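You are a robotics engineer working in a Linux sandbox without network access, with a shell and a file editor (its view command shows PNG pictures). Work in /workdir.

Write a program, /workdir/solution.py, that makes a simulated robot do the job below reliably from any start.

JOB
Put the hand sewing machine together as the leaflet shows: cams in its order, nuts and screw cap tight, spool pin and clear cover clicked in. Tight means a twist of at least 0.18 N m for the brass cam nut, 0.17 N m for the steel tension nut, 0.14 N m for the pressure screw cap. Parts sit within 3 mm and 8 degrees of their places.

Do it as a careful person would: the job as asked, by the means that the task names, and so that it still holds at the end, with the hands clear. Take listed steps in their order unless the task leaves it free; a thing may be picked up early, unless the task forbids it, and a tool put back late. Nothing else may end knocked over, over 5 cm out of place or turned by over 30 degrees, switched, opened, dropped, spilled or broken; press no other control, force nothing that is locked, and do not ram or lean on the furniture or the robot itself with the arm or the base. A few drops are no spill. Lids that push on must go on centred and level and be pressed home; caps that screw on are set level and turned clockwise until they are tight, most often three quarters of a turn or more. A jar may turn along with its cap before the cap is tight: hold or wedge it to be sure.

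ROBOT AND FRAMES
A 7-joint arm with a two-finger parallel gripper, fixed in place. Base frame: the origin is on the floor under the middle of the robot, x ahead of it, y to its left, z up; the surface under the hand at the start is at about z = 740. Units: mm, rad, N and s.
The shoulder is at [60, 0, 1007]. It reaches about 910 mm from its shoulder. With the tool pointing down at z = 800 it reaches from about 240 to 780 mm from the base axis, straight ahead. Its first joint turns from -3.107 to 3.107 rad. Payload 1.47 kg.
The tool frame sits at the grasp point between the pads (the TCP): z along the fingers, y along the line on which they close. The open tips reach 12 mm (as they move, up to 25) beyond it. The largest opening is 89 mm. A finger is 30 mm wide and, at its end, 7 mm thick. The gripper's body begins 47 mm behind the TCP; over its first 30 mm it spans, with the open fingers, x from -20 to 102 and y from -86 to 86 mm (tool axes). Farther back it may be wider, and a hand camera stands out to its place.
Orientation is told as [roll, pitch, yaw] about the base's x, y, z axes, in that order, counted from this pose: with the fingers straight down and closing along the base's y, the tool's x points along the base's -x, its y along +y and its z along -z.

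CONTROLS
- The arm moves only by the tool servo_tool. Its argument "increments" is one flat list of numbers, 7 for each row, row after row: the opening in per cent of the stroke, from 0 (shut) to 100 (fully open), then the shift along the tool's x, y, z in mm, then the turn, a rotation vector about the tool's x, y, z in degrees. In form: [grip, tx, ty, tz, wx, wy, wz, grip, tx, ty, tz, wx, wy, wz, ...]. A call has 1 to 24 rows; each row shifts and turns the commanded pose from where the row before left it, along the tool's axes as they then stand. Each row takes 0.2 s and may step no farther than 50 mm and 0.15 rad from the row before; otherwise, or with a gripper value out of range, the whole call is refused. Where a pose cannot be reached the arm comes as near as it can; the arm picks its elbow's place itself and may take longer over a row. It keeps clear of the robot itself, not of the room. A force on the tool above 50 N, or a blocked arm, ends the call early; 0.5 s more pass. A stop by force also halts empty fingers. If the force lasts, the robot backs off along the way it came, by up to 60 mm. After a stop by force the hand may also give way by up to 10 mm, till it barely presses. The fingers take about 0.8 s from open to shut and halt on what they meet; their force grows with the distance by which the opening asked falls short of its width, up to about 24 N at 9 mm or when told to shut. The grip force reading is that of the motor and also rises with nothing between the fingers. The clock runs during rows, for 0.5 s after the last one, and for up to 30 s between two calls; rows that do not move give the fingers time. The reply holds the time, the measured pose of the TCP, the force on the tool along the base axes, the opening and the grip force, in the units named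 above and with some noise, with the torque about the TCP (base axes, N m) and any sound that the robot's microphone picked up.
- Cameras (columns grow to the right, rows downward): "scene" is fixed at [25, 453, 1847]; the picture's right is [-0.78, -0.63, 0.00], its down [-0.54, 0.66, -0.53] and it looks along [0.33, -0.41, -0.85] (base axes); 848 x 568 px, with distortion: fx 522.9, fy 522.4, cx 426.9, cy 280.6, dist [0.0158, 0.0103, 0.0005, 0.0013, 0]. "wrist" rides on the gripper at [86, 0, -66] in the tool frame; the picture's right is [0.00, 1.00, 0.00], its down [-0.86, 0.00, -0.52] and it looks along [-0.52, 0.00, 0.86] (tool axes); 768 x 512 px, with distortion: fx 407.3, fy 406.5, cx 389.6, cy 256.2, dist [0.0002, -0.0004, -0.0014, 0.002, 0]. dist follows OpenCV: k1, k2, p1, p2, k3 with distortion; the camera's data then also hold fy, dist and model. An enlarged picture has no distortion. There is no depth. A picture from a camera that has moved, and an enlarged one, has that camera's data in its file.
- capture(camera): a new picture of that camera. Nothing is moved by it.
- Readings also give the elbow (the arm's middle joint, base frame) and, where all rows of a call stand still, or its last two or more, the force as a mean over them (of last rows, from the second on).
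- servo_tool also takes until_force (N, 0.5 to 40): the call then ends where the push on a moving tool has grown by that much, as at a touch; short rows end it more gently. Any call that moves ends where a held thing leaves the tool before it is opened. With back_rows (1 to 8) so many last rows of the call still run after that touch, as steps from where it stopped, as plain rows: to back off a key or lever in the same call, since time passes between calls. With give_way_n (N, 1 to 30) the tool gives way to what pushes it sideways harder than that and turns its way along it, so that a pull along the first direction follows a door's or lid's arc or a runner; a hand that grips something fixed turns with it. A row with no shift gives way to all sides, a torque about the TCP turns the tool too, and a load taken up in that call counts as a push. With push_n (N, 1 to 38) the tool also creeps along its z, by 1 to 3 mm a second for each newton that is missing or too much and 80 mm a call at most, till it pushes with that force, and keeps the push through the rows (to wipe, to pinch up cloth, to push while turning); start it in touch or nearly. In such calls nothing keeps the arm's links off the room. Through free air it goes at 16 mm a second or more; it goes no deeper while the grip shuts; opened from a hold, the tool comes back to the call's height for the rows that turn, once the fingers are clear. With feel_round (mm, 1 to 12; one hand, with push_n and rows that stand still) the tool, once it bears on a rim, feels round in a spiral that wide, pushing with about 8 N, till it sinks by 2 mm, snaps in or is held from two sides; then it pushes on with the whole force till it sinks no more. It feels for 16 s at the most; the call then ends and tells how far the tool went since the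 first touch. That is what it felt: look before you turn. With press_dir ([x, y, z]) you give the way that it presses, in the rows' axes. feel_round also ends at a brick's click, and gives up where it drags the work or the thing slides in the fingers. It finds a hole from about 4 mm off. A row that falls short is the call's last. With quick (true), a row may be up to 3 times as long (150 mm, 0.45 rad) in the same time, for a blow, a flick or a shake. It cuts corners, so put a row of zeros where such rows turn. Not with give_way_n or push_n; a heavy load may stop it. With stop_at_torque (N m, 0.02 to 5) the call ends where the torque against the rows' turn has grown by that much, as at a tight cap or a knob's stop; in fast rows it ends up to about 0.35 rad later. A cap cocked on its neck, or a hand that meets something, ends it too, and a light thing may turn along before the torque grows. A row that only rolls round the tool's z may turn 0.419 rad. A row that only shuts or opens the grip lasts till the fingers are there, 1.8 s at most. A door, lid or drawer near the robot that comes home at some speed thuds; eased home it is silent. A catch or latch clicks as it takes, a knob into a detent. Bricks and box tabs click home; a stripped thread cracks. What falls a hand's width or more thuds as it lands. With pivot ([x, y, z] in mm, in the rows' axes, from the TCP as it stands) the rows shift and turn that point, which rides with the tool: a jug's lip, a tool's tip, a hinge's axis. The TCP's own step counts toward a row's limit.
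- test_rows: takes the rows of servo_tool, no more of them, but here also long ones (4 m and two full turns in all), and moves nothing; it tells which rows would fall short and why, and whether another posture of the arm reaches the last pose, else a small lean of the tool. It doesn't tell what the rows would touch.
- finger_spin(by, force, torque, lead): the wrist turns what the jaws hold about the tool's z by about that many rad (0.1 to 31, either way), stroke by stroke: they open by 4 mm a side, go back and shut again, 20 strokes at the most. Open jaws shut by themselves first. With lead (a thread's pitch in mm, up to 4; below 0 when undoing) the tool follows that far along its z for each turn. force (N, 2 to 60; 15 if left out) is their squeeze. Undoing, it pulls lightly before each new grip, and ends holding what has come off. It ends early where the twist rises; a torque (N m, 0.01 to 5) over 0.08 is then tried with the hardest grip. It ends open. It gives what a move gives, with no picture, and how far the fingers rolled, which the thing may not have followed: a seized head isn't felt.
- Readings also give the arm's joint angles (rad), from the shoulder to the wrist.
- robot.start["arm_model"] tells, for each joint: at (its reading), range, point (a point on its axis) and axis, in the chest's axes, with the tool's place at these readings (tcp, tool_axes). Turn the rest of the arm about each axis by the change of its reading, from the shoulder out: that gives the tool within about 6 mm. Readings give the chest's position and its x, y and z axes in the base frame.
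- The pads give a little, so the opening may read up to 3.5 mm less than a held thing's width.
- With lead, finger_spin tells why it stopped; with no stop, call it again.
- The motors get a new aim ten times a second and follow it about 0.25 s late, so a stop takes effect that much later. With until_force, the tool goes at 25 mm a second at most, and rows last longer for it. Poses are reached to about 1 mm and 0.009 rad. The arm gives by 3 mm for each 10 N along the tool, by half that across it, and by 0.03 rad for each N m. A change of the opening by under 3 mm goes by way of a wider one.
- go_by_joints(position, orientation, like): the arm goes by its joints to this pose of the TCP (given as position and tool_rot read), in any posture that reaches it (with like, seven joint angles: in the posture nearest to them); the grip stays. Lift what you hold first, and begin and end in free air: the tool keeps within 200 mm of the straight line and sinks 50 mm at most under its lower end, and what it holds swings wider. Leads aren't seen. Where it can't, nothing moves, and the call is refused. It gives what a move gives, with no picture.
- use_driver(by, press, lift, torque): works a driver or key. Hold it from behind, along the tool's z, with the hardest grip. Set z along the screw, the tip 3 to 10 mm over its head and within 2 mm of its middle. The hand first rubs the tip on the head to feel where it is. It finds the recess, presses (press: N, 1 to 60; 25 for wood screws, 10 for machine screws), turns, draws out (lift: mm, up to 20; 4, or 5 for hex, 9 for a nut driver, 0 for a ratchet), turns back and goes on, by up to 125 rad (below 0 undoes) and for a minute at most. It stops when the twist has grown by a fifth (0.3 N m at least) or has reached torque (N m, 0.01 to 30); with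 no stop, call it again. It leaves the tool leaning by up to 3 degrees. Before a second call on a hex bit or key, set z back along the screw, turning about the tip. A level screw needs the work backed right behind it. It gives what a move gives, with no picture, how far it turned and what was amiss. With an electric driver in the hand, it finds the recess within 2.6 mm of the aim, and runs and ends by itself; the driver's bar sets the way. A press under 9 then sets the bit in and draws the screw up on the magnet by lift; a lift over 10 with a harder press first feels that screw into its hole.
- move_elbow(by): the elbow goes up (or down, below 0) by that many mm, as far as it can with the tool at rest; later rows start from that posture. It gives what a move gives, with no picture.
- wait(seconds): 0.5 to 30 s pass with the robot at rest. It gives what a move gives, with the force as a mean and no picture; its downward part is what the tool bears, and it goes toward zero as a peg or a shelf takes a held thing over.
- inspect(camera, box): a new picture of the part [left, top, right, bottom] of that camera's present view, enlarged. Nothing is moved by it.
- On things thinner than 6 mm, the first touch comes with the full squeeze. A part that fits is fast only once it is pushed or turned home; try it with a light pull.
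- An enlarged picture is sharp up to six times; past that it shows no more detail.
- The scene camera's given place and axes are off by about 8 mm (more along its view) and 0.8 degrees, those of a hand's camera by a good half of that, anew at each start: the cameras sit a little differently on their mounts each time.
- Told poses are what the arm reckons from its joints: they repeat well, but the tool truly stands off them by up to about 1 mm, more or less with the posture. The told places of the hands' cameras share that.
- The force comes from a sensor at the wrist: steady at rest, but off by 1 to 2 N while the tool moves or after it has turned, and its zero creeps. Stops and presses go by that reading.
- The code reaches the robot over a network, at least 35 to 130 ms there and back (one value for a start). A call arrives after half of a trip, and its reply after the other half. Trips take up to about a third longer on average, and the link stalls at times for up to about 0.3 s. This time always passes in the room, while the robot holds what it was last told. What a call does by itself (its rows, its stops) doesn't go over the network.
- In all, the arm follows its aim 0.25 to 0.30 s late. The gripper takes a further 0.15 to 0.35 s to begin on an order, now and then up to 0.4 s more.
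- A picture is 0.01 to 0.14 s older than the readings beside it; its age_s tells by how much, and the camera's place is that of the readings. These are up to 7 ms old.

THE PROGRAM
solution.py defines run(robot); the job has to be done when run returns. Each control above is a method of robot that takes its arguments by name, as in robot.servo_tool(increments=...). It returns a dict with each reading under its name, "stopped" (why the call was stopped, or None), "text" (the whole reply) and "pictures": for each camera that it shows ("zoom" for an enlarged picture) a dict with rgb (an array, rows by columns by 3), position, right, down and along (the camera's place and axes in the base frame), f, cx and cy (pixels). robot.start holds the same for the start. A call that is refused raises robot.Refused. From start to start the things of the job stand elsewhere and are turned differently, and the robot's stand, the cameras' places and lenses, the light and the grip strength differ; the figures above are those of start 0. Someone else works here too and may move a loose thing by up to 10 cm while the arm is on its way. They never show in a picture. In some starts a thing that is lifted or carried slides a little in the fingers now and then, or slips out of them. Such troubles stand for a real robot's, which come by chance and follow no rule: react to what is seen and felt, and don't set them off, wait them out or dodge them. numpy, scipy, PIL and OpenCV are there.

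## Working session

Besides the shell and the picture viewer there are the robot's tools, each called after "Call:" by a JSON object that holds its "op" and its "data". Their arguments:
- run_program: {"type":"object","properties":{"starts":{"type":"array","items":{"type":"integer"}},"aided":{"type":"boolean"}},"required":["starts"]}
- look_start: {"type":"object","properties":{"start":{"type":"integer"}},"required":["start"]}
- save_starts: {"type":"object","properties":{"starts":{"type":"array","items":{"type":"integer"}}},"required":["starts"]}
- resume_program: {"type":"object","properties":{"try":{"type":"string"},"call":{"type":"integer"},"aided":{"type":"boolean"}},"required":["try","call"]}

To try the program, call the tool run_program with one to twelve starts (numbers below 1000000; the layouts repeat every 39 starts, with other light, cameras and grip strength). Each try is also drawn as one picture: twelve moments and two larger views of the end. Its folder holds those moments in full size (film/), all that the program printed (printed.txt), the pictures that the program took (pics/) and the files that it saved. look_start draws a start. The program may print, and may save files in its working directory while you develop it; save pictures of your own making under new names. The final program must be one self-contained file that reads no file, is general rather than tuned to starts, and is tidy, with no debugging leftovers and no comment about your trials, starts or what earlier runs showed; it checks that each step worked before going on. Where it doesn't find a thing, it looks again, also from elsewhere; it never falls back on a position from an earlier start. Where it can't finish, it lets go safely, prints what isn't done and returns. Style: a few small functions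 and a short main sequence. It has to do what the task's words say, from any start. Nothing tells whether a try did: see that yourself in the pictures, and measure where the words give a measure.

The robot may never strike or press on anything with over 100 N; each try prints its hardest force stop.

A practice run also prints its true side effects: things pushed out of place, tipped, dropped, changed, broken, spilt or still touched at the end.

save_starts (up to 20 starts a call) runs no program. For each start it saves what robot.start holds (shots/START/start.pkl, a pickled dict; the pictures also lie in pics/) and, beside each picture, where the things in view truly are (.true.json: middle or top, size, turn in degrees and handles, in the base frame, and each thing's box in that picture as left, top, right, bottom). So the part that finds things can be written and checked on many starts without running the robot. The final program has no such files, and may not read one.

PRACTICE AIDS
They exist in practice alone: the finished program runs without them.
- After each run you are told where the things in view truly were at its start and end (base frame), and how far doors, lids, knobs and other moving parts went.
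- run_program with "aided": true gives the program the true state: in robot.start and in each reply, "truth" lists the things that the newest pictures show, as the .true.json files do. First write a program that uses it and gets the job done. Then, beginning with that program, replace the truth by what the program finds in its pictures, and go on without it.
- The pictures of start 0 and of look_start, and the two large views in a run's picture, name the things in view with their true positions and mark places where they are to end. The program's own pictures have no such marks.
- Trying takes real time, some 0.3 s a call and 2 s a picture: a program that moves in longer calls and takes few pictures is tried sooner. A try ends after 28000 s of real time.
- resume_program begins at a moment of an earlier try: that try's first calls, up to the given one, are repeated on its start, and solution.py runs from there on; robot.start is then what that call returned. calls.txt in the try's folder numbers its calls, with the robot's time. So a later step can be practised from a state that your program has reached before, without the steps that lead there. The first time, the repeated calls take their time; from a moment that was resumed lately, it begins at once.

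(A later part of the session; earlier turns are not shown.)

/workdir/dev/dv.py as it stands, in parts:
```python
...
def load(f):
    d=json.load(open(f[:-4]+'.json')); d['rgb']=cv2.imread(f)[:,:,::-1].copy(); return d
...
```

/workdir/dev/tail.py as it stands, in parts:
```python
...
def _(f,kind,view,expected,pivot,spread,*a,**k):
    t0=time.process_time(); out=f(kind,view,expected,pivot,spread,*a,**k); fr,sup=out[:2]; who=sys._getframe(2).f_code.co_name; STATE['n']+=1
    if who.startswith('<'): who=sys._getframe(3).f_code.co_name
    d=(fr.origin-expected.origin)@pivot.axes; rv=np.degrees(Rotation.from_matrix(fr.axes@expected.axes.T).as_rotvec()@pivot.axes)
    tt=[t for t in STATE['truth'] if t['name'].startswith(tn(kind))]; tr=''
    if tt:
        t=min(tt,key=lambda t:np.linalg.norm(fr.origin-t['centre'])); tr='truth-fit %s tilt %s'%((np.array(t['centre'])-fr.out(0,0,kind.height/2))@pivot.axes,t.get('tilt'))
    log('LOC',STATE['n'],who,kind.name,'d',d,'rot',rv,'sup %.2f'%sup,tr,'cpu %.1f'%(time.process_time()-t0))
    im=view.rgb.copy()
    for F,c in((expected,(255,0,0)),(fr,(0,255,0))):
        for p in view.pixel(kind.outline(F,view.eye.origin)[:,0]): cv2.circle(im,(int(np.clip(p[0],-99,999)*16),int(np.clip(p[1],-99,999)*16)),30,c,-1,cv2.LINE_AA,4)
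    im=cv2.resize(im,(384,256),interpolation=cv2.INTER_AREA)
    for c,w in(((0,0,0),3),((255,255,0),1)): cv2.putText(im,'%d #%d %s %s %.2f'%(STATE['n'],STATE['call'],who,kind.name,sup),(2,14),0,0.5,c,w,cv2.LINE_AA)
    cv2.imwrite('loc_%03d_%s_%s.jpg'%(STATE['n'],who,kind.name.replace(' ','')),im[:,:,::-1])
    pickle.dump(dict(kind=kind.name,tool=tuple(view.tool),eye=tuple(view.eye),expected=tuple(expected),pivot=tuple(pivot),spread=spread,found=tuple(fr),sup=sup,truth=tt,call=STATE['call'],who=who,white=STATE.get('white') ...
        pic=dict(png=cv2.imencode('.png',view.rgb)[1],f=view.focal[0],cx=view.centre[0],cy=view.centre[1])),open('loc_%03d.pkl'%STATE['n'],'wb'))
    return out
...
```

View /workdir/runs/022_start0/film.png

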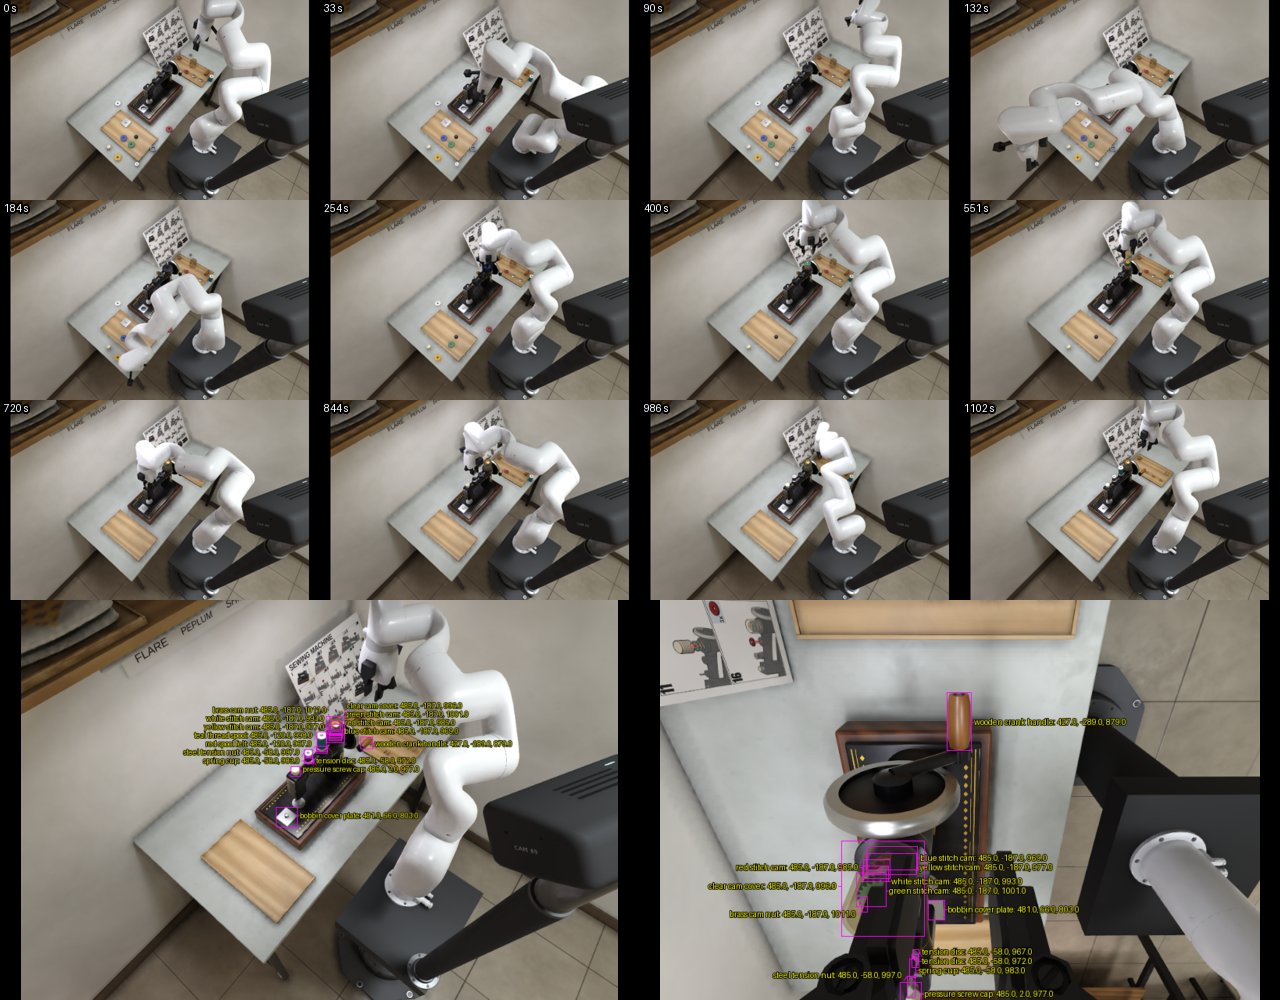

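```bash
cd /workdir && for d in runs/022_start*; do echo $d; grep "feel_hold" $d/log.txt | awk '{$1="";$3="";$4="";$5="";print}' | sed 's/truth-fit//; s/cpu.*//' | cut -c1-130; done; awk '/=== STEP steel/,/=== STEP spool pin/' runs/022_start0/log.txt | cut -c1-220 | head -45
```

```text
runs/022_start0
 #112    bobbin case d [-0. -0. -0.3] rot [-0. 0. -0.] sup 0.76  [ 0.5 -0.1 0.3] tilt 1 
 #130    bobbin d [-0.5 -0. -0.3] rot [ 0. 0.7 -0. ] sup 0.78  [1.6 0.2 1.1] tilt 1 
 #148    cover plate d [-0.1 -0.1 -0.2] rot [0. 0.1 0.1] sup 0.84  [ 0.1 0.1 -0.4] tilt 0 
 #167    blue cam d [-0.7 -0. -0.5] rot [-0. -0.6 -0. ] sup 0.90  [ 0.6 -0.6 0.5] tilt 0 
 #185    yellow cam d [-0.1 0. -0.1] rot [-0. 0.6 0.9] sup 0.81  [-0.1 -0. 0.1] tilt 0 
 #201    red cam d [-0.1 -0.1 -0.4] rot [-0. -0.4 -0. ] sup 0.94  [ 1. -0. 0.3] tilt 0 
 #219    white cam d [-0.5 -0. -0.7] rot [ 0. 1.1 -0.5] sup 0.83  [0.4 0. 0.7] tilt 0 
 #237    green cam d [-0.4 -0. -0.4] rot [-0. 0.1 -0.4] sup 0.86  [1. 0.3 0.5] tilt 0 
 #258    brass cam nut d [-0.1 -0.1 -0.1] rot [ 0. -0.8 0. ] sup 0.94  [-0.3 -0.1 -0.8] tilt 0 
 #335    clear cover d [-0.3 0. -0.1] rot [0. 0.2 0. ] sup 0.76  [0.3 0.1 0.1] tilt 0 
 #352    tension disc d [-0.7 -0. 0.2] rot [-0. 1. -0.] sup 0.84  [ 0.6 -0.8 -0. ] tilt 0 
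 #370    tension disc d [-0.1 -0. 0.3] rot [ 0. 0.9 -0. ] sup 0.89  [ 0.4 -0.5 0.1] tilt 0 
 #388    spring cup d [-0.1 -0.1 0. ] rot [ 0. -0.3 0. ] sup 0.88  [0.3 0.2 0.4] tilt 0 
 #406    screw cap d [ 0.1 -0. 0.6] rot [-0. -0.1 -0. ] sup 0.79 
 #507    steel tension nut d [-0.5 -0. -0.4] rot [ 0. 0.6 -0. ] sup 0.91 
 #590    spool pin d [-2.4 -0. 0. ] rot [ 0. 1. -0.] sup 0.34 
 #612    spool felt d [-0.6 -0. -0.1] rot [ 0. 0.9 -0. ] sup 0.72  [1. 0.4 0.3] tilt 1 
 #629    thread spool d [ 0.4 -0. 0.2] rot [-0. 0.1 0. ] sup 0.84  [-0.8 0.3 -0.5] tilt 1 
 #648    crank handle d [-0.1 0. 0.8] rot [ 0. 0.6 -0.1] sup 0.79  [ 1.4 0.3 -0.3] tilt 90 
runs/022_start10
 #125    bobbin case d [-0. -0.1 0.1] rot [ 0. -0. 0.] sup 0.84  [ 1. -0. 0.] tilt 0 
 #142    bobbin d [-0.1 -0. 0.7] rot [0. 0.4 0. ] sup 0.73  [ 1.5 0.5 -0.6] tilt 0 
 #161    cover plate d [-0.1 -0. 0.1] rot [-0. -0. 0.1] sup 0.84  [0.5 0.4 0.1] tilt 0 
 #180    blue cam d [-0.5 -0. -0. ] rot [-0. 0.2 0.1] sup 0.88  [-0.1 0.9 0.2] tilt 0 
 #200    yellow cam d [ 0.4 -0.1 -0.1] rot [-0. 0.1 2.8] sup 0.86  [ 0.9 0.4 -0.2] tilt 1 
 #219    red cam d [-0.5 -0. -0.1] rot [0. 0.4 0.1] sup 0.86  [0.7 0.8 0.7] tilt 1 
 #237    white cam d [-0.1 -0. 0. ] rot [-0. 0.5 0.2] sup 0.81  [0.2 1.3 0.2] tilt 0 
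runs/022_start20
 #110    bobbin case d [-0.1 -0. 0.2] rot [0. 0. 0.] sup 0.84  [-0.2 -0.8 -0.5] tilt 0 
 #130    bobbin d [-0.3 -0.1 0.5] rot [0. 0.3 0. ] sup 0.83  [ 0.9 0.5 -0.5] tilt 1 
 #149    cover plate d [-0.1 -0. 0. ] rot [-0. 0. 0.1] sup 0.85  [-0.1 -0.3 0.2] tilt 0 
 #170    blue cam d [-0.5 -0.1 -0.2] rot [ 0. -0. 0.2] sup 0.84  [0.8 0.1 0.6] tilt 0 
 #188    yellow cam d [-0.6 -0. -0.3] rot [0. 0. 0.] sup 0.78  [ 1. -0.1 0.1] tilt 0 
 #207    red cam d [-0.6 -0. -0.4] rot [ 0. -0.3 -0. ] sup 0.95  [ 1.1 -0.7 0.6] tilt 0 
 #226    white cam d [-0.2 0. 0.1] rot [-0. 0.7 0.1] sup 0.88  [ 0.4 -0.2 0.5] tilt 0 
 #246    green cam d [-0.8 -0. -0.3] rot [-0. -0.1 -0.1] sup 0.92  [ 1.4 -0.4 0.7] tilt 0 
 #265    brass cam nut d [-0.1 -0. -2.2] rot [-0. -0.6 -0. ] sup 0.91  [ 0.5 -0.1 -0.6] tilt 0 
 #345    clear cover d [0. 0.1 0.2] rot [-0. 0.2 -0. ] sup 0.81  [ 0.3 -0. 0.9] tilt 0 
 #363    tension disc d [ 0.1 -0. 0.9] rot [-0. 0.6 0. ] sup 0.92  [ 0.8 -0.4 -0.2] tilt 1 
 #383    tension disc d [-0.1 -0. 0.9] rot [-0. 0.4 0. ] sup 0.93  [ 0.9 -0.1 -0.6] tilt 0 
 #401    spring cup d [ 0.4 -0. 0.4] rot [ 0. -0.1 0. ] sup 0.90  [-0.7 -0.5 0.2] tilt 0 
 #417    screw cap d [ 0.1 -0. 0.5] rot [-0. -0.4 -0. ] sup 0.78 
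 #465    steel tension nut d [ 0. -0. 0.2] rot [-0. -0.3 -0. ] sup 0.94 
 #545    spool pin d [-3. -0.3 0.1] rot [-0. 2.1 0. ] sup 0.69 
 #566    spool felt d [-0.2 -0. 0.4] rot [ 0. 0.8 -0. ] sup 0.75  [ 0.6 -0.3 -0.2] tilt 2 
 #584    thread spool d [0.4 0.1 0.6] rot [ 0. -0.1 -0. ] sup 0.89  [ 0.6 -0.2 -0.5] tilt 0 
 #604    crank handle d [0.2 0.3 1.6] rot [ 0. 0.3 -0.8] sup 0.85  [ 0.1 -0.4 -0.2] tilt 90 
runs/022_start3
 #110    bobbin case d [ 0. -0.1 0.8] rot [ 0. -0. 0.] sup 0.90  [ 0.1 0.3 -0.1] tilt 0 
 #127    bobbin d [-0.3 -0.1 0.7] rot [-0. 0.2 0. ] sup 0.84  [ 0.7 0.5 -0.6] tilt 0 
 #146    cover plate d [-0.3 -0.1 0.5] rot [0. 0. 0.2] sup 0.83  [ 0. -0.1 -0.2] tilt 0 
 #164    blue cam d [-1.2 -0. 0.3] rot [-0. -0.7 -0. ] sup 0.90  [ 0.1 -0.3 -0.4] tilt 1 
 #184    yellow cam d [-0.2 0. 0.1] rot [-0. 0.8 -0.3] sup 0.80  [ 0.8 -0. -0.3] tilt 0 
 #210    yellow cam d [-1. 0. -0.6] rot [0. 2. 0.2] sup 0.79  [ 0.2 0. -0.2] tilt 2 
 #236    yellow cam d [-0.8 -0. -0.8] rot [0. 2. 0.] sup 0.79  [-0.4 -0.2 -1.1] tilt 2 
 #255    red cam d [-0.8 -0.1 0. ] rot [ 0. -0. -0.2] sup 0.91  [ 0.9 -0.4 -0.1] tilt 0 
 #275    white cam d [ 0. -0. 0.5] rot [ 0. 0.5 -0. ] sup 0.82  [-0. 0.4 -0.8] tilt 0 
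 #294    green cam d [-0.3 -0. 0. ] rot [ 0. -0.2 -0.1] sup 0.69  [ 0.5 0.3 -0.5] tilt 0 
 #304    green cam d [-0.6 -0. 0.3] rot [0. 3.1 1.2] sup 0.69  [ 1.1 0.1 -0.1] tilt 3 
 #316    green cam d [-0.3 -0. 0.2] rot [0. 1. 0.8] sup 0.74  [0.2 0.2 0.1] tilt 2 
 #342    green cam d [-0.3 -0. -0.1] rot [0. 0. 0.1] sup 0.87  [ 0.5 -0. -0.3] tilt 0 
 742.8 #445 === STEP steel tension nut real 1027
 742.8 #445 PLAN steel tension nut [508.5  49.4  -0. ] zaxis 1.0 h 0.01 lean -0.20 -> h -0.04 lean -0.20 foot [-1.5  0.  29.4] cpu 1.0
 744.8 #446    . servo 1  [ 484.7    2.2 1119.9] F [ 0.2 -0.3  0.1] Tz 0.01 w 30.0 0.1 j [-0.  -0.  -0.2] | 
 748.3 #447    . servo 14  [ 481.4 -506.5 1119.8] F [ 0.7  0.2 -0.2] Tz -0.02 w 31.1 0.1 j [-0.4  0.3 -0.1] | 
 750.5 #448    . servo 7  [ 535.  -570.2  854.1] F [ 0.4  1.  -1. ] Tz -0.04 w 31.1 0.0 j [-0.3  0.3 -0.1] | 
 750.5 #449 LOC 63 sight steel tension nut d [-0.  -0.3 -0. ] rot [ 0.  0. -0.] sup 0.86  cpu 0.1
 753.9 #450    . servo 4 {'until_force': 8} [ 535.5 -570.9  792.6] F [0.3 0.6 0.3] Tz -0.01 w 31.1 0.0 j [-0.3  0.3 -0.1] | 
 754.8 #451    . servo 1  [ 531.7 -571.4  793.2] F [0.2 0.1 0. ] Tz -0.01 w 31.1 0.0 j [-0.3  0.3 -0.2] | 
 756.9 #452    . servo 7 {'until_force': 5} [ 532.3 -571.7  769.2] F [ 0.1 -0.4  0.4] Tz 0.02 w 31.1 0.0 j [-0.3  0.3 -0.2] | 
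 758.1 #453    . servo 1  [ 531.8 -571.6  768. ] F [ 0.  -0.3  0.3] Tz 0.01 w 0.0 18.9 j [-0.3  0.3 -0.2] | 
 758.1 #453 FAILED the steel tension nut is not in the fingers
 759.6 #454    . servo 1  [ 531.7 -571.6  768.1] F [ 0.  -0.4  0.2] Tz 0.01 w 30.0 0.0 j [-0.3  0.3 -0.2] | 
 760.7 #455    . servo 2  [ 531.6 -571.1  793.5] F [-0.2 -0.7  0.3] Tz 0.01 w 30.0 0.2 j [-0.3  0.3 -0.2] | 
 763.4 #456    . servo 10  [ 478.  -506.7 1120.1] F [ 0.  -0.1  0.6] Tz 0.0 w 30.0 0.0 j [-0.4  0.2 -0.1] | 
 765.0 #457    . servo 1  [ 477.9 -506.9 1119.8] F [ 0.3 -0.3  0.6] Tz 0.0 w 88.8 0.1 j [-0.4  0.2 -0.1] | 
 769.1 #458    . servo 16  [ 430.9   46.4 1134.2] F [ 0.4 -0.1  0.3] Tz 0.01 w 88.8 0.1 j [ 0.1 -0.   0.1] | 
 770.2 #459    . wait 0 {'seconds': 0.5} [ 431.3   46.  1134.4] F [ 0.4 -0.3  0.5] Tz 0.02 w 88.8 0.1 j [ 0.1 -0.   0.1] | 
 770.2 #460 LOC 64 look_on_post steel tension nut d [ -0.7   0.3 -11.9] rot [-0. -0.  0.] sup 0.51  cpu 0.1
 774.3 #461    . servo 16  [ 336.5 -520.  1156. ] F [ 0.3 -0.6  0. ] Tz 0.02 w 88.8 0.1 j [-0.6  0.3 -0.2] | 
 775.5 #462    . wait 0 {'seconds': 0.5} [ 336.6 -519.7 1155.6] F [ 0.1 -0.7  0. ] Tz 0.01 w 88.8 0.0 j [-0.6  0.3 -0.2] | 
 775.5 #463 LOC 65 examine steel tension nut d [-1.8 -3.7 -0. ] rot [ 0.  0. -0.] sup 0.33  cpu 0.1
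 779.2 #464    . servo 13  [ 456.6  -65.2 1120.3] F [ 0.2  0.6 -0.1] Tz -0.05 w 88.8 0.0 j [-0.1  0.  -0.2] | 
 780.3 #465    . wait 0 {'seconds': 0.5} [ 456.9  -65.6 1120.3] F [ 0.1  0.6 -0.4] Tz -0.05 w 88.8 0.1 j [-0.1  0.  -0.2] | 
 782.9 #467    . servo 9  [ 471.3 -108.7 1123.4] F [ 0.2  1.2 -0.1] Tz -0.05 w 88.8 0.1 j [ 0.5 -0.3  1.1] | 
 784.0 #468    . wait 0 {'seconds': 0.5} [ 471.3 -109.  1123.4] F [ 0.   1.1 -0.9] Tz -0.04 w 88.8 0.1 j [ 0.5 -0.3  1.1] | 
 788.4 #470    . servo 18  [ 471.    -2.1 1123.6] F [-0.4 -0.2 -0.7] Tz -0.03 w 88.8 0.0 j [-0.6  0.3 -1.4] | 
 789.5 #471    . wait 0 {'seconds': 0.5} [ 471.    -2.1 1123.5] F [-0.9  0.2 -0.4] Tz -0.07 w 88.8 0.1 j [-0.6  0.3 -1.4] | 
 792.1 #473    . servo 9  [ 424.4  275.2 1132.5] F [0.1 0.4 0. ] Tz -0.01 w 88.8 0.1 j [ 0.2  0.1 -0.1] | 
 793.3 #474    . wait 0 {'seconds': 0.5} [ 424.4  275.  1132.6] F [0.  0.1 0.1] Tz 0.0 w 88.8 0.0 j [ 0.2  0.1 -0.1] | 
 795.3 #476    . servo 6  [ 307.8   63.8 1155. ] F [ 0.4 -1.2  0.5] Tz 0.01 w 88.8 0.1 j [ 0.  0. -0.] | 
 796.6 #477    . wait 0 {'seconds': 0.5} [ 308.1   64.  1155.4] F [ 0.4 -0.6  0.6] Tz 0.02 w 88.8 0.1 j [ 0.  0. -0.] | 
 799.0 #479    . servo 8  [ 626.8  127.2 1128.5] F [0.5 0.9 0.9] Tz -0.04 w 88.8 0.1 j [ 0.1  0.  -0. ] | 
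 800.1 #480    . wait 0 {'seconds': 0.5} [ 626.7  127.1 1128.4] F [0.5 0.4 0.6] Tz -0.02 w 88.8 0.1 j [ 0.1  0.  -0. ] | 
 802.8 #482    . servo 9  [ 629.1 -173.1 1128.4] F [ 0.8  0.3 -0.2] Tz -0.04 w 88.8 0.2 j [-0.2  0.  -0. ] | 
 803.9 #483    . wait 0 {'seconds': 0.5} [ 629.1 -173.5 1128.8] F [ 0.6  0.5 -0.2] Tz -0.05 w 88.8 0.0 j [-0.2  0.  -0. ] | 
 806.3 #485    . servo 8  [ 319.8 -172.6 1155.2] F [ 0.2 -1.   0.3] Tz 0.01 w 88.8 0.0 j [-0.2 -0.1  0.1] | 
 807.5 #486    . wait 0 {'seconds': 0.5} [ 320.2 -172.2 1155.7] F [ 0.6 -0.7  0.4] Tz 0.01 w 88.8 0.1 j [-0.2 -0.1  0.1] | 
 810.7 #488    . servo 8  [ 415.2 -442.8 1136. ] F [ 0.5  0.4 -0.7] Tz -0.04 w 88.8 0.0 j [-0.5 -0.   0. ] | 
 811.8 #489    . wait 0 {'seconds': 0.5} [ 415.3 -442.9 1136. ] F [ 0.6  0.3 -0.5] Tz -0.04 w 88.8 0.1 j [-0.5 -0.   0. ] | 
 813.4 #491    . servo 4  [ 568.9 -458.4 1130. ] F [ 0.3  0.6 -0.1] Tz -0.05 w 88.8 0.1 j [-0.4  0.2 -0.1] | 
 814.5 #492    . wait 0 {'seconds': 0.5} [ 569.6 -458.  1129.7] F [ 0.5  0.8 -0.1] Tz -0.07 w 88.8 0.1 j [-0.4  0.2 -0.1] | 
 814.5 #493 CHANGES [[517.0, -41.0, 0.0], [466.0, 228.0, 0.0], [400.0, 329.0, 0.0], [460.0, -157.0, 9.0], [424.0, -76.0, 9.0], [-61.0, 95.0, 60.0]]
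 817.8 #494    . servo 6  [ 327.4 -554.2 1133. ] F [ 0.1  0.4 -0.8] Tz -0.02 w 88.8 0.0 j [-0.6  0.1 -0.2] | 
 819.1 #495    . wait 0 {'seconds': 0.5} [ 327.8 -554.1 1133. ] F [ 0.2  1.1 -0.6] Tz -0.05 w 88.8 0.1 j [-0.6  0.1 -0.2] | 
 819.1 #496 LOC 66 examine steel tension nut d [-4.2 -0.2 -0. ] rot [ 0. -0. -0.] sup 0.81  cpu 0.1
```

```bash
cd /workdir && awk '/=== STEP yellow/,/=== STEP red/' runs/022_start3/log.txt | cut -c1-200 | grep -v "servo [12] \|wait" | head -70; for d in runs/022_start*; do echo $d; grep "look_on_post" $d/log.txt | awk '{$1="";$3="";$4="";$5="";print}' | sed 's/truth-fit//; s/cpu.*//; s/rot \[[^]]*\]//' | cut -c1-100; done; ls shots | tr '\n' ' '
```

```text
 249.8 #172 === STEP yellow cam real 418
 249.8 #172 PLAN yellow cam [-346.2   82.1    9. ] zaxis 1.0 h -0.32 lean -0.10 -> h 0.35 lean -0.10 foot [-0.4  0.  26.1] cpu 0.8
 255.4 #174    . servo 12  [ 213.4  605.1 1120.7] F [-0.5  0.  -0.8] Tz -0.01 w 49.2 0.1 j [ 0.3 -0.2  0.4] | 
 258.4 #175    . servo 8  [237.7 703.2 860.2] F [-0.9  0.  -0.8] Tz -0.02 w 49.2 0.0 j [ 0.3 -0.3  0.4] | 
 258.4 #176 LOC 32 sight yellow cam d [-1.2 -0.8  0. ] rot [ 0.  -0.  -0.5] sup 0.95 truth-fit [0.1 0.6 0.3] tilt 0 cpu 0.1
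 262.7 #177    . servo 4 {'until_force': 8} [237.  701.6 793.8] F [ 0.2 -0.1 -0.1] Tz 0.01 w 49.2 0.0 j [ 0.2 -0.3  0.4] | 
 266.0 #180    . servo 5 {'until_force': 5} [237.4 702.6 775.6] F [0.1 0.1 0. ] Tz 0.0 w 49.2 0.0 j [ 0.2 -0.3  0.4] | 
 267.8 #181 ROUTE top 335 len 676 cpu 0.7
 274.1 #182    . servo 24  [ 511.2  354.4 1074.5] F [0.  0.1 0.3] Tz 0.01 w 40.7 27.4 j [ 0.3 -0.  -0.3] | 
 275.6 #183    . servo 4  [ 511.6  315.9 1060.9] F [0.5 0.  0.2] Tz 0.01 w 40.7 27.5 j [ 0.2 -0.  -0.3] | 
 275.6 #184 LOC 33 feel_hold yellow cam d [-0.2  0.   0.1] rot [-0.   0.8 -0.3] sup 0.80 truth-fit [ 0.8 -0.  -0.3] tilt 0 cpu 0.1
 278.4 #187      lift 53.8 xy [0.  0.8]
 280.7 #188    . servo 14 {'until_force': 6} [ 510.6  315.6 1028.1] F [-1.2 -1.   0.4] Tz -0.01 w 40.7 27.5 j [ 0.2 -0.  -0.4] | stopped in row 9: touch
 280.7 #188      lift 29.8 xy [0.3 0.3]
 284.7 #189    . servo 3 {'push_n': 8, 'feel_round': 3} [509.5 314.6 999.1] F [0.2 0.3 0.3] Tz 0.0 w 40.7 27.7 j [ 0.2  0.  -0.4] | the tool went since the first touch: [-0.5, -0.4, -27.4] / stopped i
 284.7 #189      lift 0.8 xy [ 0.1 -0.8]
 287.2 #191    . servo 3  [ 509.4  314.3 1022.7] F [ 0.   0.1 -0.6] Tz 0.0 w 48.1 0.1 j [ 0.2  0.  -0.4] | 
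 288.4 #193 LOC 34 look_on_post yellow cam d [ 0.4 -0.   2.8] rot [0.  0.  0.4] sup 0.81 truth-fit [-0.5 -0.3 -1.6] tilt 0 cpu 0.3
 288.4 #193 PLAN yellow cam [121.   -0.  234.8] zaxis 1.0 h 0.01 lean -0.00 -> h -0.00 lean -0.00 foot [ 0.   0.  25.3] cpu 0.4
 292.0 #195    . servo 3  [ 511.5  317.2 1119.9] F [0.4 0.2 0.4] Tz -0.01 w 48.8 0.1 j [ 0.2 -0.1  0. ] | 
 293.7 #197 LOC 35 sight yellow cam d [0.4 0.2 0. ] rot [-0.   0.   0.2] sup 0.82 truth-fit [-0.9 -0.1 -1.6] tilt 0 cpu 0.1
 297.1 #198    . servo 4 {'until_force': 8} [ 512.2  316.9 1019.3] F [0.1 0.2 0.2] Tz 0.0 w 48.8 0.2 j [ 0.2 -0.1  0. ] | 
 298.8 #199    . servo 5 {'until_force': 5} [512.  317.4 999.1] F [-0.2 -0.4 -0.3] Tz 0.0 w 48.8 0.0 j [ 0.2 -0.1  0. ] | 
 301.4 #201      lift 5.0 xy [0.2 0.4]
 302.5 #202      lift 2.8 xy [0.3 0.7]
 308.2 #203    . servo 3 {'push_n': 8, 'feel_round': 3} [510.9 317.3 999.4] F [0.2 0.1 0.8] Tz 0.01 w 40.7 28.0 j [ 0.2 -0.1  0. ] | the tool went since the first touch: [-1.3, -0.6, 0.0] / stopped in
 308.2 #203      lift 2.8 xy [-0.3 -0.1]
 309.1 #204      lift 2.8 xy [-0.3  0.1]
 325.9 #205    . servo 3 {'push_n': 8, 'feel_round': 3} [511.4 317.9 999. ] F [-1.   0.2  8.4] Tz 0.01 w 40.7 27.8 j [ 0.2 -0.1  0. ] | the tool went since the first touch: [0.2, 0.4, -0.3]
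 325.9 #205      lift 2.4 xy [-0.4  0.7]
 326.8 #206      lift 2.4 xy [-0.4  0.8]
 332.3 #207    . servo 3 {'push_n': 8, 'feel_round': 3} [510.7 317.3 999.1] F [0.7 1.3 0.5] Tz 0.0 w 40.7 28.1 j [ 0.2 -0.1  0. ] | the tool went since the first touch: [-0.8, -0.5, 0.0] / stopped in 
 332.3 #207      lift 2.5 xy [-0.3  0.1]
 336.2 #208    . servo 16 {'until_force': 15} [ 510.8  317.8 1058.9] F [ 0.  -0.4 -0.6] Tz -0.01 w 40.7 27.8 j [ 0.2 -0.1  0. ] | 
 336.2 #208 ROUTE top 339 len 41 cpu 0.3
 337.8 #209    . servo 3  [ 512.   317.7 1059.7] F [ 0.  -0.3 -0.5] Tz -0.01 w 40.7 27.3 j [ 0.2 -0.1  0. ] | 
 337.8 #210 LOC 36 feel_hold yellow cam d [-1.   0.  -0.6] rot [0.  2.  0.2] sup 0.79 truth-fit [ 0.2  0.  -0.2] tilt 2 cpu 0.2
 339.0 #211      lift 55.2 xy [-0.1 -0.3]
 341.5 #212    . servo 15 {'until_force': 6} [ 511.7  317.6 1026.1] F [-0.2 -0.2 -0.4] Tz 0.01 w 40.7 27.6 j [ 0.2 -0.1  0. ] | stopped in row 10: touch
 341.5 #212      lift 28.8 xy [-0.1 -0.2]
 350.4 #213    . servo 3 {'push_n': 8, 'feel_round': 3} [510.8 316.8 999.1] F [-0.1 -0.4  0.8] Tz 0.0 w 40.7 27.8 j [ 0.2 -0.   0. ] | the tool went since the first touch: [-1.2, -0.6, 0.0] / stopped 
 350.4 #213      lift 1.8 xy [-0.2 -0.7]
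 353.1 #215    . servo 3  [ 510.4  316.8 1023.3] F [ 0.1 -0.1 -0.2] Tz -0.01 w 48.1 0.0 j [ 0.2 -0.   0. ] | 
 354.1 #217 LOC 37 look_on_post yellow cam d [-0.3 -0.4  2.8] rot [ 0.  -0.   0.1] sup 0.74 truth-fit [-0.5 -0.7 -1.6] tilt 0 cpu 0.3
 354.1 #217 PLAN yellow cam [120.3  -0.4 234.8] zaxis 1.0 h -0.00 lean -0.00 -> h -0.00 lean -0.00 foot [ 0.   0.  25.3] cpu 0.4
 359.9 #221 LOC 38 sight yellow cam d [-0.1  0.3 -0. ] rot [ 0.  -0.   0.2] sup 0.84 truth-fit [-0.7 -0.4 -1.6] tilt 0 cpu 0.1
 363.4 #222    . servo 4 {'until_force': 8} [ 509.7  317.  1018.6] F [-0.2  0.   0.2] Tz 0.0 w 48.8 0.0 j [ 0.2 -0.1  0. ] | 
 365.9 #224    . servo 5 {'until_force': 5} [510.6 317.8 999.4] F [0.  0.2 0.2] Tz 0.0 w 48.8 0.1 j [ 0.2 -0.1  0. ] | 
 369.6 #227      lift 4.8 xy [-0.4 -0.2]
 371.0 #228      lift 2.9 xy [ 0.  -0.2]
 378.0 #229    . servo 3 {'push_n': 8, 'feel_round': 3} [511.7 317.8 999.5] F [ 0.1 -0.1  0. ] Tz -0.01 w 40.7 27.6 j [ 0.2 -0.1  0. ] | the tool went since the first touch: [0.3, 0.7, 0.0] / stopped 
 378.0 #229      lift 2.7 xy [-0.1  0.6]
 379.0 #230      lift 2.6 xy [0.1 0.6]
 384.0 #231    . servo 3 {'push_n': 8, 'feel_round': 3} [511.  316.6 999.7] F [0.  0.1 0.9] Tz 0.0 w 40.7 28.1 j [ 0.2 -0.1  0. ] | the tool went since the first touch: [-0.8, -0.9, 0.0] / stopped in 
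 384.0 #231      lift 2.9 xy [ 0.3 -0.3]
 385.4 #232      lift 2.9 xy [ 0.2 -0.1]
 390.9 #233    . servo 3 {'push_n': 8, 'feel_round': 3} [510.6 316.3 999.6] F [0.1 0.  0.6] Tz 0.0 w 40.7 28.2 j [ 0.2 -0.1  0. ] | the tool went since the first touch: [-0.7, -0.7, 0.0] / stopped in 
 390.9 #233      lift 2.9 xy [ 0.3 -0.2]
 394.6 #234    . servo 15 {'until_force': 15} [ 510.2  316.2 1058. ] F [0.2 0.1 0.1] Tz 0.0 w 40.7 27.7 j [ 0.2 -0.1  0. ] | 
 394.6 #234 ROUTE top 339 len 41 cpu 0.2
 396.0 #235    . servo 3  [ 510.8  316.9 1058.9] F [0.  0.  0.5] Tz 0.01 w 40.7 27.4 j [ 0.2 -0.1  0. ] | 
 396.0 #236 LOC 39 feel_hold yellow cam d [-0.8 -0.  -0.8] rot [0. 2. 0.] sup 0.79 truth-fit [-0.4 -0.2 -1.1] tilt 2 cpu 0.2
 398.0 #238      lift 53.6 xy [0.  0.4]
 401.7 #239    . servo 14 {'until_force': 6} [511.1 317.1 999.5] F [-0.6  0.   0.3] Tz 0.01 w 40.7 27.3 j [ 0.2 -0.1  0. ] | stopped in row 14: touch
 401.7 #239      lift 1.9 xy [ 0.  -0.3]
 405.3 #243 LOC 40 look_on_post yellow cam d [0.4 0.3 1.8] rot [-0.   0.  -0.1] sup 0.81 truth-fit [-0.4 -0.6 -0.6] tilt 0 cpu 0.3
 405.3 #243 === STEP red cam real 647
runs/022_start0
 #120    bobbin case d [-0.1 -0.2 -1.7]  sup 0.70  [-0.6 -0.6 0.1] tilt 0 
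 #136    bobbin d [-0.2 -0.1 -1.4]  sup 0.65  [-0.5 0.2 0.9] tilt 0 
 #156    cover plate d [-0.2 0.4 -0.2]  sup 0.58  [ 0.6 -0.2 -0.5] tilt 0 
 #174    blue cam d [0.3 0.1 0.2]  sup 0.71  [-0. -0.2 0.8] tilt 0 
 #191    yellow cam d [0.4 0.3 0.7]  sup 0.76  [-0.1 -0.4 0.3] tilt 0 
 #209    red cam d [-0.1 -0.3 0.9]  sup 0.76  [0.4 0.2 0. ] tilt 0 
 #226    white cam d [0.2 0.4 0.8]  sup 0.75  [ 0.1 -0.5 0.2] tilt 0 
 #246    green cam d [-0.1 -0.5 1.1]  sup 0.91  [ 0.4 0.4 -0.1] tilt 0 
 #326    brass cam nut d [ 0.2 -0.2 0.5]  sup 0.85  [ 0.1 0.1 -0. ] tilt 0 
 #341    clear cover d [0.2 0. 0.2]  sup 0.65  [ 0.1 -0.1 0.8] tilt 0 
 #359    tension disc d [ 0.6 -0.2 0.8]  sup 0.78  [-0.3 0.2 -0.8] tilt 0 
 #378    tension disc d [ 0.2 -0.4 2. ]  sup 0.80  [ 0.1 0.4 -1.5] tilt 0 
 #395    spring cup d [-0.1 0.3 1.2]  sup 0.59  [ 0.4 -0.2 -0.3] tilt 0 
 #445    screw cap d [0.3 0.2 0.6]  sup 0.78 
 #460    steel tension nut d [ -0.7 0.3 -11.9]  sup 0.51 
 #577    steel tension nut d [0.1 0.1 1.1]  sup 0.79 
 #600    spool pin d [ 0.4 -0.2 -0.7]  sup 0.52 
 #618    spool felt d [ 0.1 0.5 -0.4]  sup 0.72  [ 0.2 -0.5 -0.1] tilt 0 
 #637    thread spool d [ 0.5 0.5 -0.6]  sup 0.92  [-0.2 -0.5 0.6] tilt 0 
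 #656    crank handle d [0. 0.1 0.3]  sup 0.82  [ 1.7 -0.3 0.1] tilt 90 
runs/022_start10
 #113    bobbin case d [-0.1 0.5 -3.1]  sup 0.30  [-219.9 -72.5 -28.2] tilt 0 
 #132    bobbin case d [ 0.3 -0.2 -0.6]  sup 0.71  [-0.4 -0. -0.6] tilt 0 
 #150    bobbin d [0.2 0.1 0.4]  sup 0.65  [-1. -1.1 -0.6] tilt 0 
 #168    cover plate d [-0.4 -0. -1.1]  sup 0.68  [-1.1 -0.2 0.8] tilt 0 
 #188    blue cam d [ 0.3 -0. 0.8]  sup 0.73  [-1. -0.4 0.5] tilt 0 
 #208    yellow cam d [-0.3 0. 2.2]  sup 0.82  [-0.5 -0.4 -0.9] tilt 0 
 #227    red cam d [0.8 0.1 1.3]  sup 0.77  [-1.5 -0.5 0. ] tilt 0 
 #245    white cam d [ 0.4 -0.1 1.7]  sup 0.83  [-1.1 -0.3 -0.4] tilt 0 
 #263    green cam d [ 0.2 -0.6 -5.7]  sup 0.50  [ 468.6 -574.1 -990. ] tilt 0 
 #324    green cam d [ 0.1 -0.3 -5.9]  sup 0.49  [ 468.8 -574.4 -989.8] tilt 0 
 #384    green cam d [ 0.1 -0.4 -6.1]  sup 0.44  [ 468.7 -574.3 -989.6] tilt 0 
 #445    green cam d [ 0.2 -0.5 -5.5]  sup 0.48  [ 468.7 -574.2 -990.2] tilt 0 
 #502    green cam d [ 0.2 -0.5 -6.6]  sup 0.46  [ 468.7 -574.2 -989.1] tilt 0 
 #563    green cam d [ 0.1 -0.4 -5.9]  sup 0.48  [ 468.8 -574.3 -989.7] tilt 0 
 #625    green cam d [ 0.1 -0.3 -6.6]  sup 0.46  [ 468.7 -574.4 -989.1] tilt 0 
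 #685    green cam d [ 0.1 -0.4 -6. ]  sup 0.45  [ 468.7 -574.3 -989.6] tilt 0 
runs/022_start20
 #118    bobbin case d [-0. -0. -1.3]  sup 0.72  [ 0.2 0.2 -0.2] tilt 0 
 #137    bobbin d [0.2 0. 0.2]  sup 0.63  [ 0. 0.2 -0.6] tilt 0 
 #157    cover plate d [-0.3 -0.1 -0.5]  sup 0.69  [ 0.4 0.3 -0.1] tilt 0 
 #178    blue cam d [-0. 0.2 0.9]  sup 0.76  [0.2 0. 0.2] tilt 0 
 #195    yellow cam d [-0.1 0.4 1.1]  sup 0.76  [ 0.2 -0.1 -0.1] tilt 0 
 #214    red cam d [-0.4 -0.2 0.5]  sup 0.84  [0.5 0.5 0.6] tilt 0 
 #234    white cam d [-0.3 0.6 0.9]  sup 0.80  [ 0.5 -0.4 0.2] tilt 0 
 #253    green cam d [ 0.2 -0.2 0.3]  sup 0.92  [0. 0.5 0.8] tilt 0 
 #334    brass cam nut d [-0.2 0.1 1.3]  sup 0.78  [ 0.3 0.1 -0.8] tilt 0 
 #352    clear cover d [0. 0.1 0.1]  sup 0.66  [0.1 0.1 0.9] tilt 0 
 #374    tension disc d [ 0.2 -0.1 1.6]  sup 0.79  [-0. 0.4 -1.6] tilt 0 
 #390    tension disc d [0.5 0.4 1. ]  sup 0.82  [-0.3 -0.2 -0.5] tilt 0 
 #408    spring cup d [-0.1 0. 1.5]  sup 0.84  [ 0.3 0.2 -0.5] tilt 0 
 #455    screw cap d [0.1 0.1 1.6]  sup 0.77 
 #533    steel tension nut d [0. 0.1 1.1]  sup 0.78 
 #555    spool pin d [-0.3 -0.1 2.2]  sup 0.63 
 #573    spool felt d [-0. 0.3 0.6]  sup 0.64  [ 0.2 -0.1 -1. ] tilt 0 
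 #592    thread spool d [-0.1 -0.6 0.9]  sup 0.93  [ 0.3 -0.2 -0.9] tilt 0 
 #611    crank handle d [ 0.2 0.3 -0.1]  sup 0.88  [ 1.5 -0. 0.4] tilt 90 
runs/022_start3
 #117    bobbin case d [ 0.2 -0.9 -0.9]  sup 0.77  [ 0.3 -0.3 -0.4] tilt 0 
 #134    bobbin d [ 0.3 -0.5 1.6]  sup 0.61  [ 0.2 -0.7 -1.8] tilt 0 
 #153    cover plate d [-0.5 -0.6 -0. ]  sup 0.79  [ 1. -0.6 -0.4] tilt 0 
 #172    blue cam d [ 0.2 -0. 1.7]  sup 0.72  [-0.2 -0.3 -0.4] tilt 0 
 #193    yellow cam d [ 0.4 -0. 2.8]  sup 0.81  [-0.5 -0.3 -1.6] tilt 0 
 #217    yellow cam d [-0.3 -0.4 2.8]  sup 0.74  [-0.5 -0.7 -1.6] tilt 0 
 #243    yellow cam d [0.4 0.3 1.8]  sup 0.81  [-0.4 -0.6 -0.6] tilt 0 
 #264    red cam d [-0.1 0.1 1.7]  sup 0.76  [ 0.1 -0.4 -0.4] tilt 0 
 #283    white cam d [-0.1 0.2 1.6]  sup 0.83  [ 0.1 -0.6 -0.3] tilt 0 
 #329    green cam d [ 0.2 -0.5 -5. ]  sup 0.44  [-570.9 -20.1 -250.7] tilt 0 
 #350    green cam d [ 0.5 -0.6 1.7]  sup 0.90  [ 0.2 -0.4 -0.5] tilt 0 
 #356    brass cam nut d [ 0.6 -0.4 -10.8]  sup 0.15  [ 45.4 156.4 -252.4] tilt 0 
 #365    brass cam nut d [ 0.6 -0.5 -11. ]  sup 0.11  [ 45.4 156.4 -252.2] tilt 0 
 #374    brass cam nut d [ 0.6 -0.4 -10.7]  sup 0.09  [ 45.4 156.4 -252.6] tilt 0 
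 #383    brass cam nut d [ 0.6 -0.4 -10.7]  sup 0.12  [ 45.4 156.3 -252.5] tilt 0 
 #392    brass cam nut d [ 0.6 -0.3 -10.6]  sup 0.13  [ 45.4 156.3 -252.6] tilt 0 
 #401    brass cam nut d [ 0.5 -0.3 -10.4]  sup 0.12  [ 45.4 156.3 -252.8] tilt 0 
 #410    brass cam nut d [ 0.6 -0.4 -11.2]  sup 0.13  [ 45.4 156.4 -252.1] tilt 0 
 #419    brass cam nut d [ 0.5 -0.4 -10.4]  sup 0.13  [ 45.4 156.3 -252.9] tilt 0 
0 1 10 11 12 13 14 15 16 17 18 19 2 20 21 22 23 24 25 26 27 28 29 3 30 31 32 33 34 35 36 37 38 39 4 5 6 7 8 9 
```

```bash
cd /workdir && cat dev/dv.py; cat dev/t31.py; python3 - <<'EOF'
import json,glob,pickle
import numpy as np
for s in (3,16):
    for f in sorted(glob.glob(f'/workdir/shots/{s}/pics/*.true.json')):
        t=json.load(open(f)); print(f, len(t if isinstance(t,list) else t.get('things',t)))
print(str(t)[:600])
EOF
```

```text
import sys,pickle,time,glob,json,os
sys.path.insert(0,'/workdir/dev')
import numpy as np, cv2
np.set_printoptions(suppress=True,precision=2,linewidth=170)
def load(f):
    d=json.load(open(f[:-4]+'.json')); d['rgb']=cv2.imread(f)[:,:,::-1].copy(); return d
def sheet(ims,cols,out):
    h=max(i.shape[0] for i in ims); w=max(i.shape[1] for i in ims); rows=(len(ims)+cols-1)//cols
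    M=np.zeros((rows*h,cols*w,3),np.uint8)
    for k,i in enumerate(ims): M[k//cols*h:k//cols*h+i.shape[0],k%cols*w:k%cols*w+i.shape[1]]=i
    cv2.imwrite(out,M[:,:,::-1],[1,88])
def u8(x): return np.ascontiguousarray(np.clip(np.nan_to_num(x),0,255).astype(np.uint8))
def label(im,t,at=(2,12),col=(255,255,0),s=0.4):
    cv2.putText(im,t,at,0,s,(0,0,0),3,cv2.LINE_AA); cv2.putText(im,t,at,0,s,col,1,cv2.LINE_AA); return im
def dots(im,q,col=(0,255,0),r=10):
    for p in np.reshape(q,(-1,2)): cv2.circle(im,(int(p[0]*16),int(p[1]*16)),r,col,-1,cv2.LINE_AA,4)
    return im
def source(*names): return ''.join(open(f).read() for f in sorted(glob.glob('/workdir/src/*.py')) if not names or os.path.basename(f)[0] in names)
def mount0(G): return G['Frame'](np.array([86,0,-66.4]),G['Rotation'].from_matrix(np.array([[0,1,0],[-.856,0,-.517],[-.517,0,.856]]).T).as_matrix())
def views(d,mount=None,G=None):
    m=json.load(open(d+'/truth.json'))['meta']; fs=sorted(glob.glob(d+'/pics/*_wrist.png'))[1:]
    return [G['View'](load(f),G['Frame'](np.array(k[0]),np.array(k[1])),mount or mount0(G)) for f,k in zip(fs,m)]
def surveys(G):
    for d,(m,M) in pickle.load(open('/workdir/dev/cal1.pkl','rb')).items():
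        yield d,views('/workdir/'+d,G['Frame'](*m),G),G['Frame'](*M),json.load(open('/workdir/'+d+'/truth.json'))['truth']
from t26 import *
import t26
d=[k for k in R if k.endswith('start16')][0]
B=bench_of(d); print(B.machine.origin,np.degrees(B.machine.yaw))
for seat in seats(B)[:6]:
    part=next(p for p in B.loose if p.kind is seat.kind); B.loose.remove(part); B.fixed+=seat.kind.bulk(seat.frame)[:1]
seat=seats(B)[6]; part=next(p for p in B.loose if p.kind is seat.kind); kind=part.kind
blocks=B.obstacles()+B.floors()
shifts,depths=np.array(list(product([0,-4,4,-8,8,-11,11],np.linspace(0,2.5,4)))).T
sp=hand(kind.width+GAP)
w,f,_=skeleton(np.array([[500.,0,800]]),0,0); print('right',unit(np.cross(attitude(0,0)[:,2],np.array([500.,0,800])-w)),f)
for L in (641,645):
 t26.LONGEST=L
 for pitch in np.arange(-9,-2)*np.pi/32:
  best=(-999,)
  for notch in range(0,12):
    feet=np.c_[shifts,0*shifts,fingertip(kind.width)-depths]-kind.grip[1]*attitude(0,pitch)[2]
    axes=part.frame.axes@attitude(notch*NOTCH,pitch); h,l=bearing(axes,azimuth(part.frame.origin)); pts=part.frame.origin-feet@axes.T
    c=clearance(blocks,sp,pts,h,l); f=c.min(0).argmax(); 
    w,e=skeleton(pts[f],h,l)[:2]
    best=max(best,(c[:,f].min().round(1),notch,'%.2f'%(h-azimuth(part.frame.origin)),shifts[f],[(int(k),round(blocks[k].height),float(c[k,f].round(1))) for k in np.nonzero(c[:,f]<8)[0]][:4],B.machine.into(w).round(),round(np.linalg.norm(w-SHOULDER))))
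  print('%.2f'%pitch,*best)
/workdir/shots/3/pics/000_scene.true.json 16
/workdir/shots/3/pics/000_wrist.true.json 16
/workdir/shots/16/pics/000_scene.true.json 16
/workdir/shots/16/pics/000_wrist.true.json 16
{'time_s': 0.0, 'things': [{'name': 'bobbin case', 'centre': [142.0, 564.0, 756.0], 'size': [34.0, 34.0, 15.0], 'yaw': -150.0, 'tilt': 0, 'foot_top_z': [749.0, 764.0]}, {'name': 'orange bobbin', 'centre': [312.0, 248.0, 746.0], 'size': [21.0, 20.0, 12.0], 'yaw': -21.0, 'tilt': 0, 'foot_top_z': [740.0, 751.0], 'box': [294, 66, 314, 86]}, {'name': 'bobbin cover plate', 'centre': [175.0, 631.0, 758.0], 'size': [50.0, 50.0, 18.0], 'yaw': -112.0, 'tilt': 0, 'foot_top_z': [749.0, 767.0]}, {'name': 'blue stitch cam', 'centre': [-5.0, 670.0, 744.0], 'size': [41.0, 41.0, 8.0], 'yaw': 40.0, 'tilt': 0, '
```

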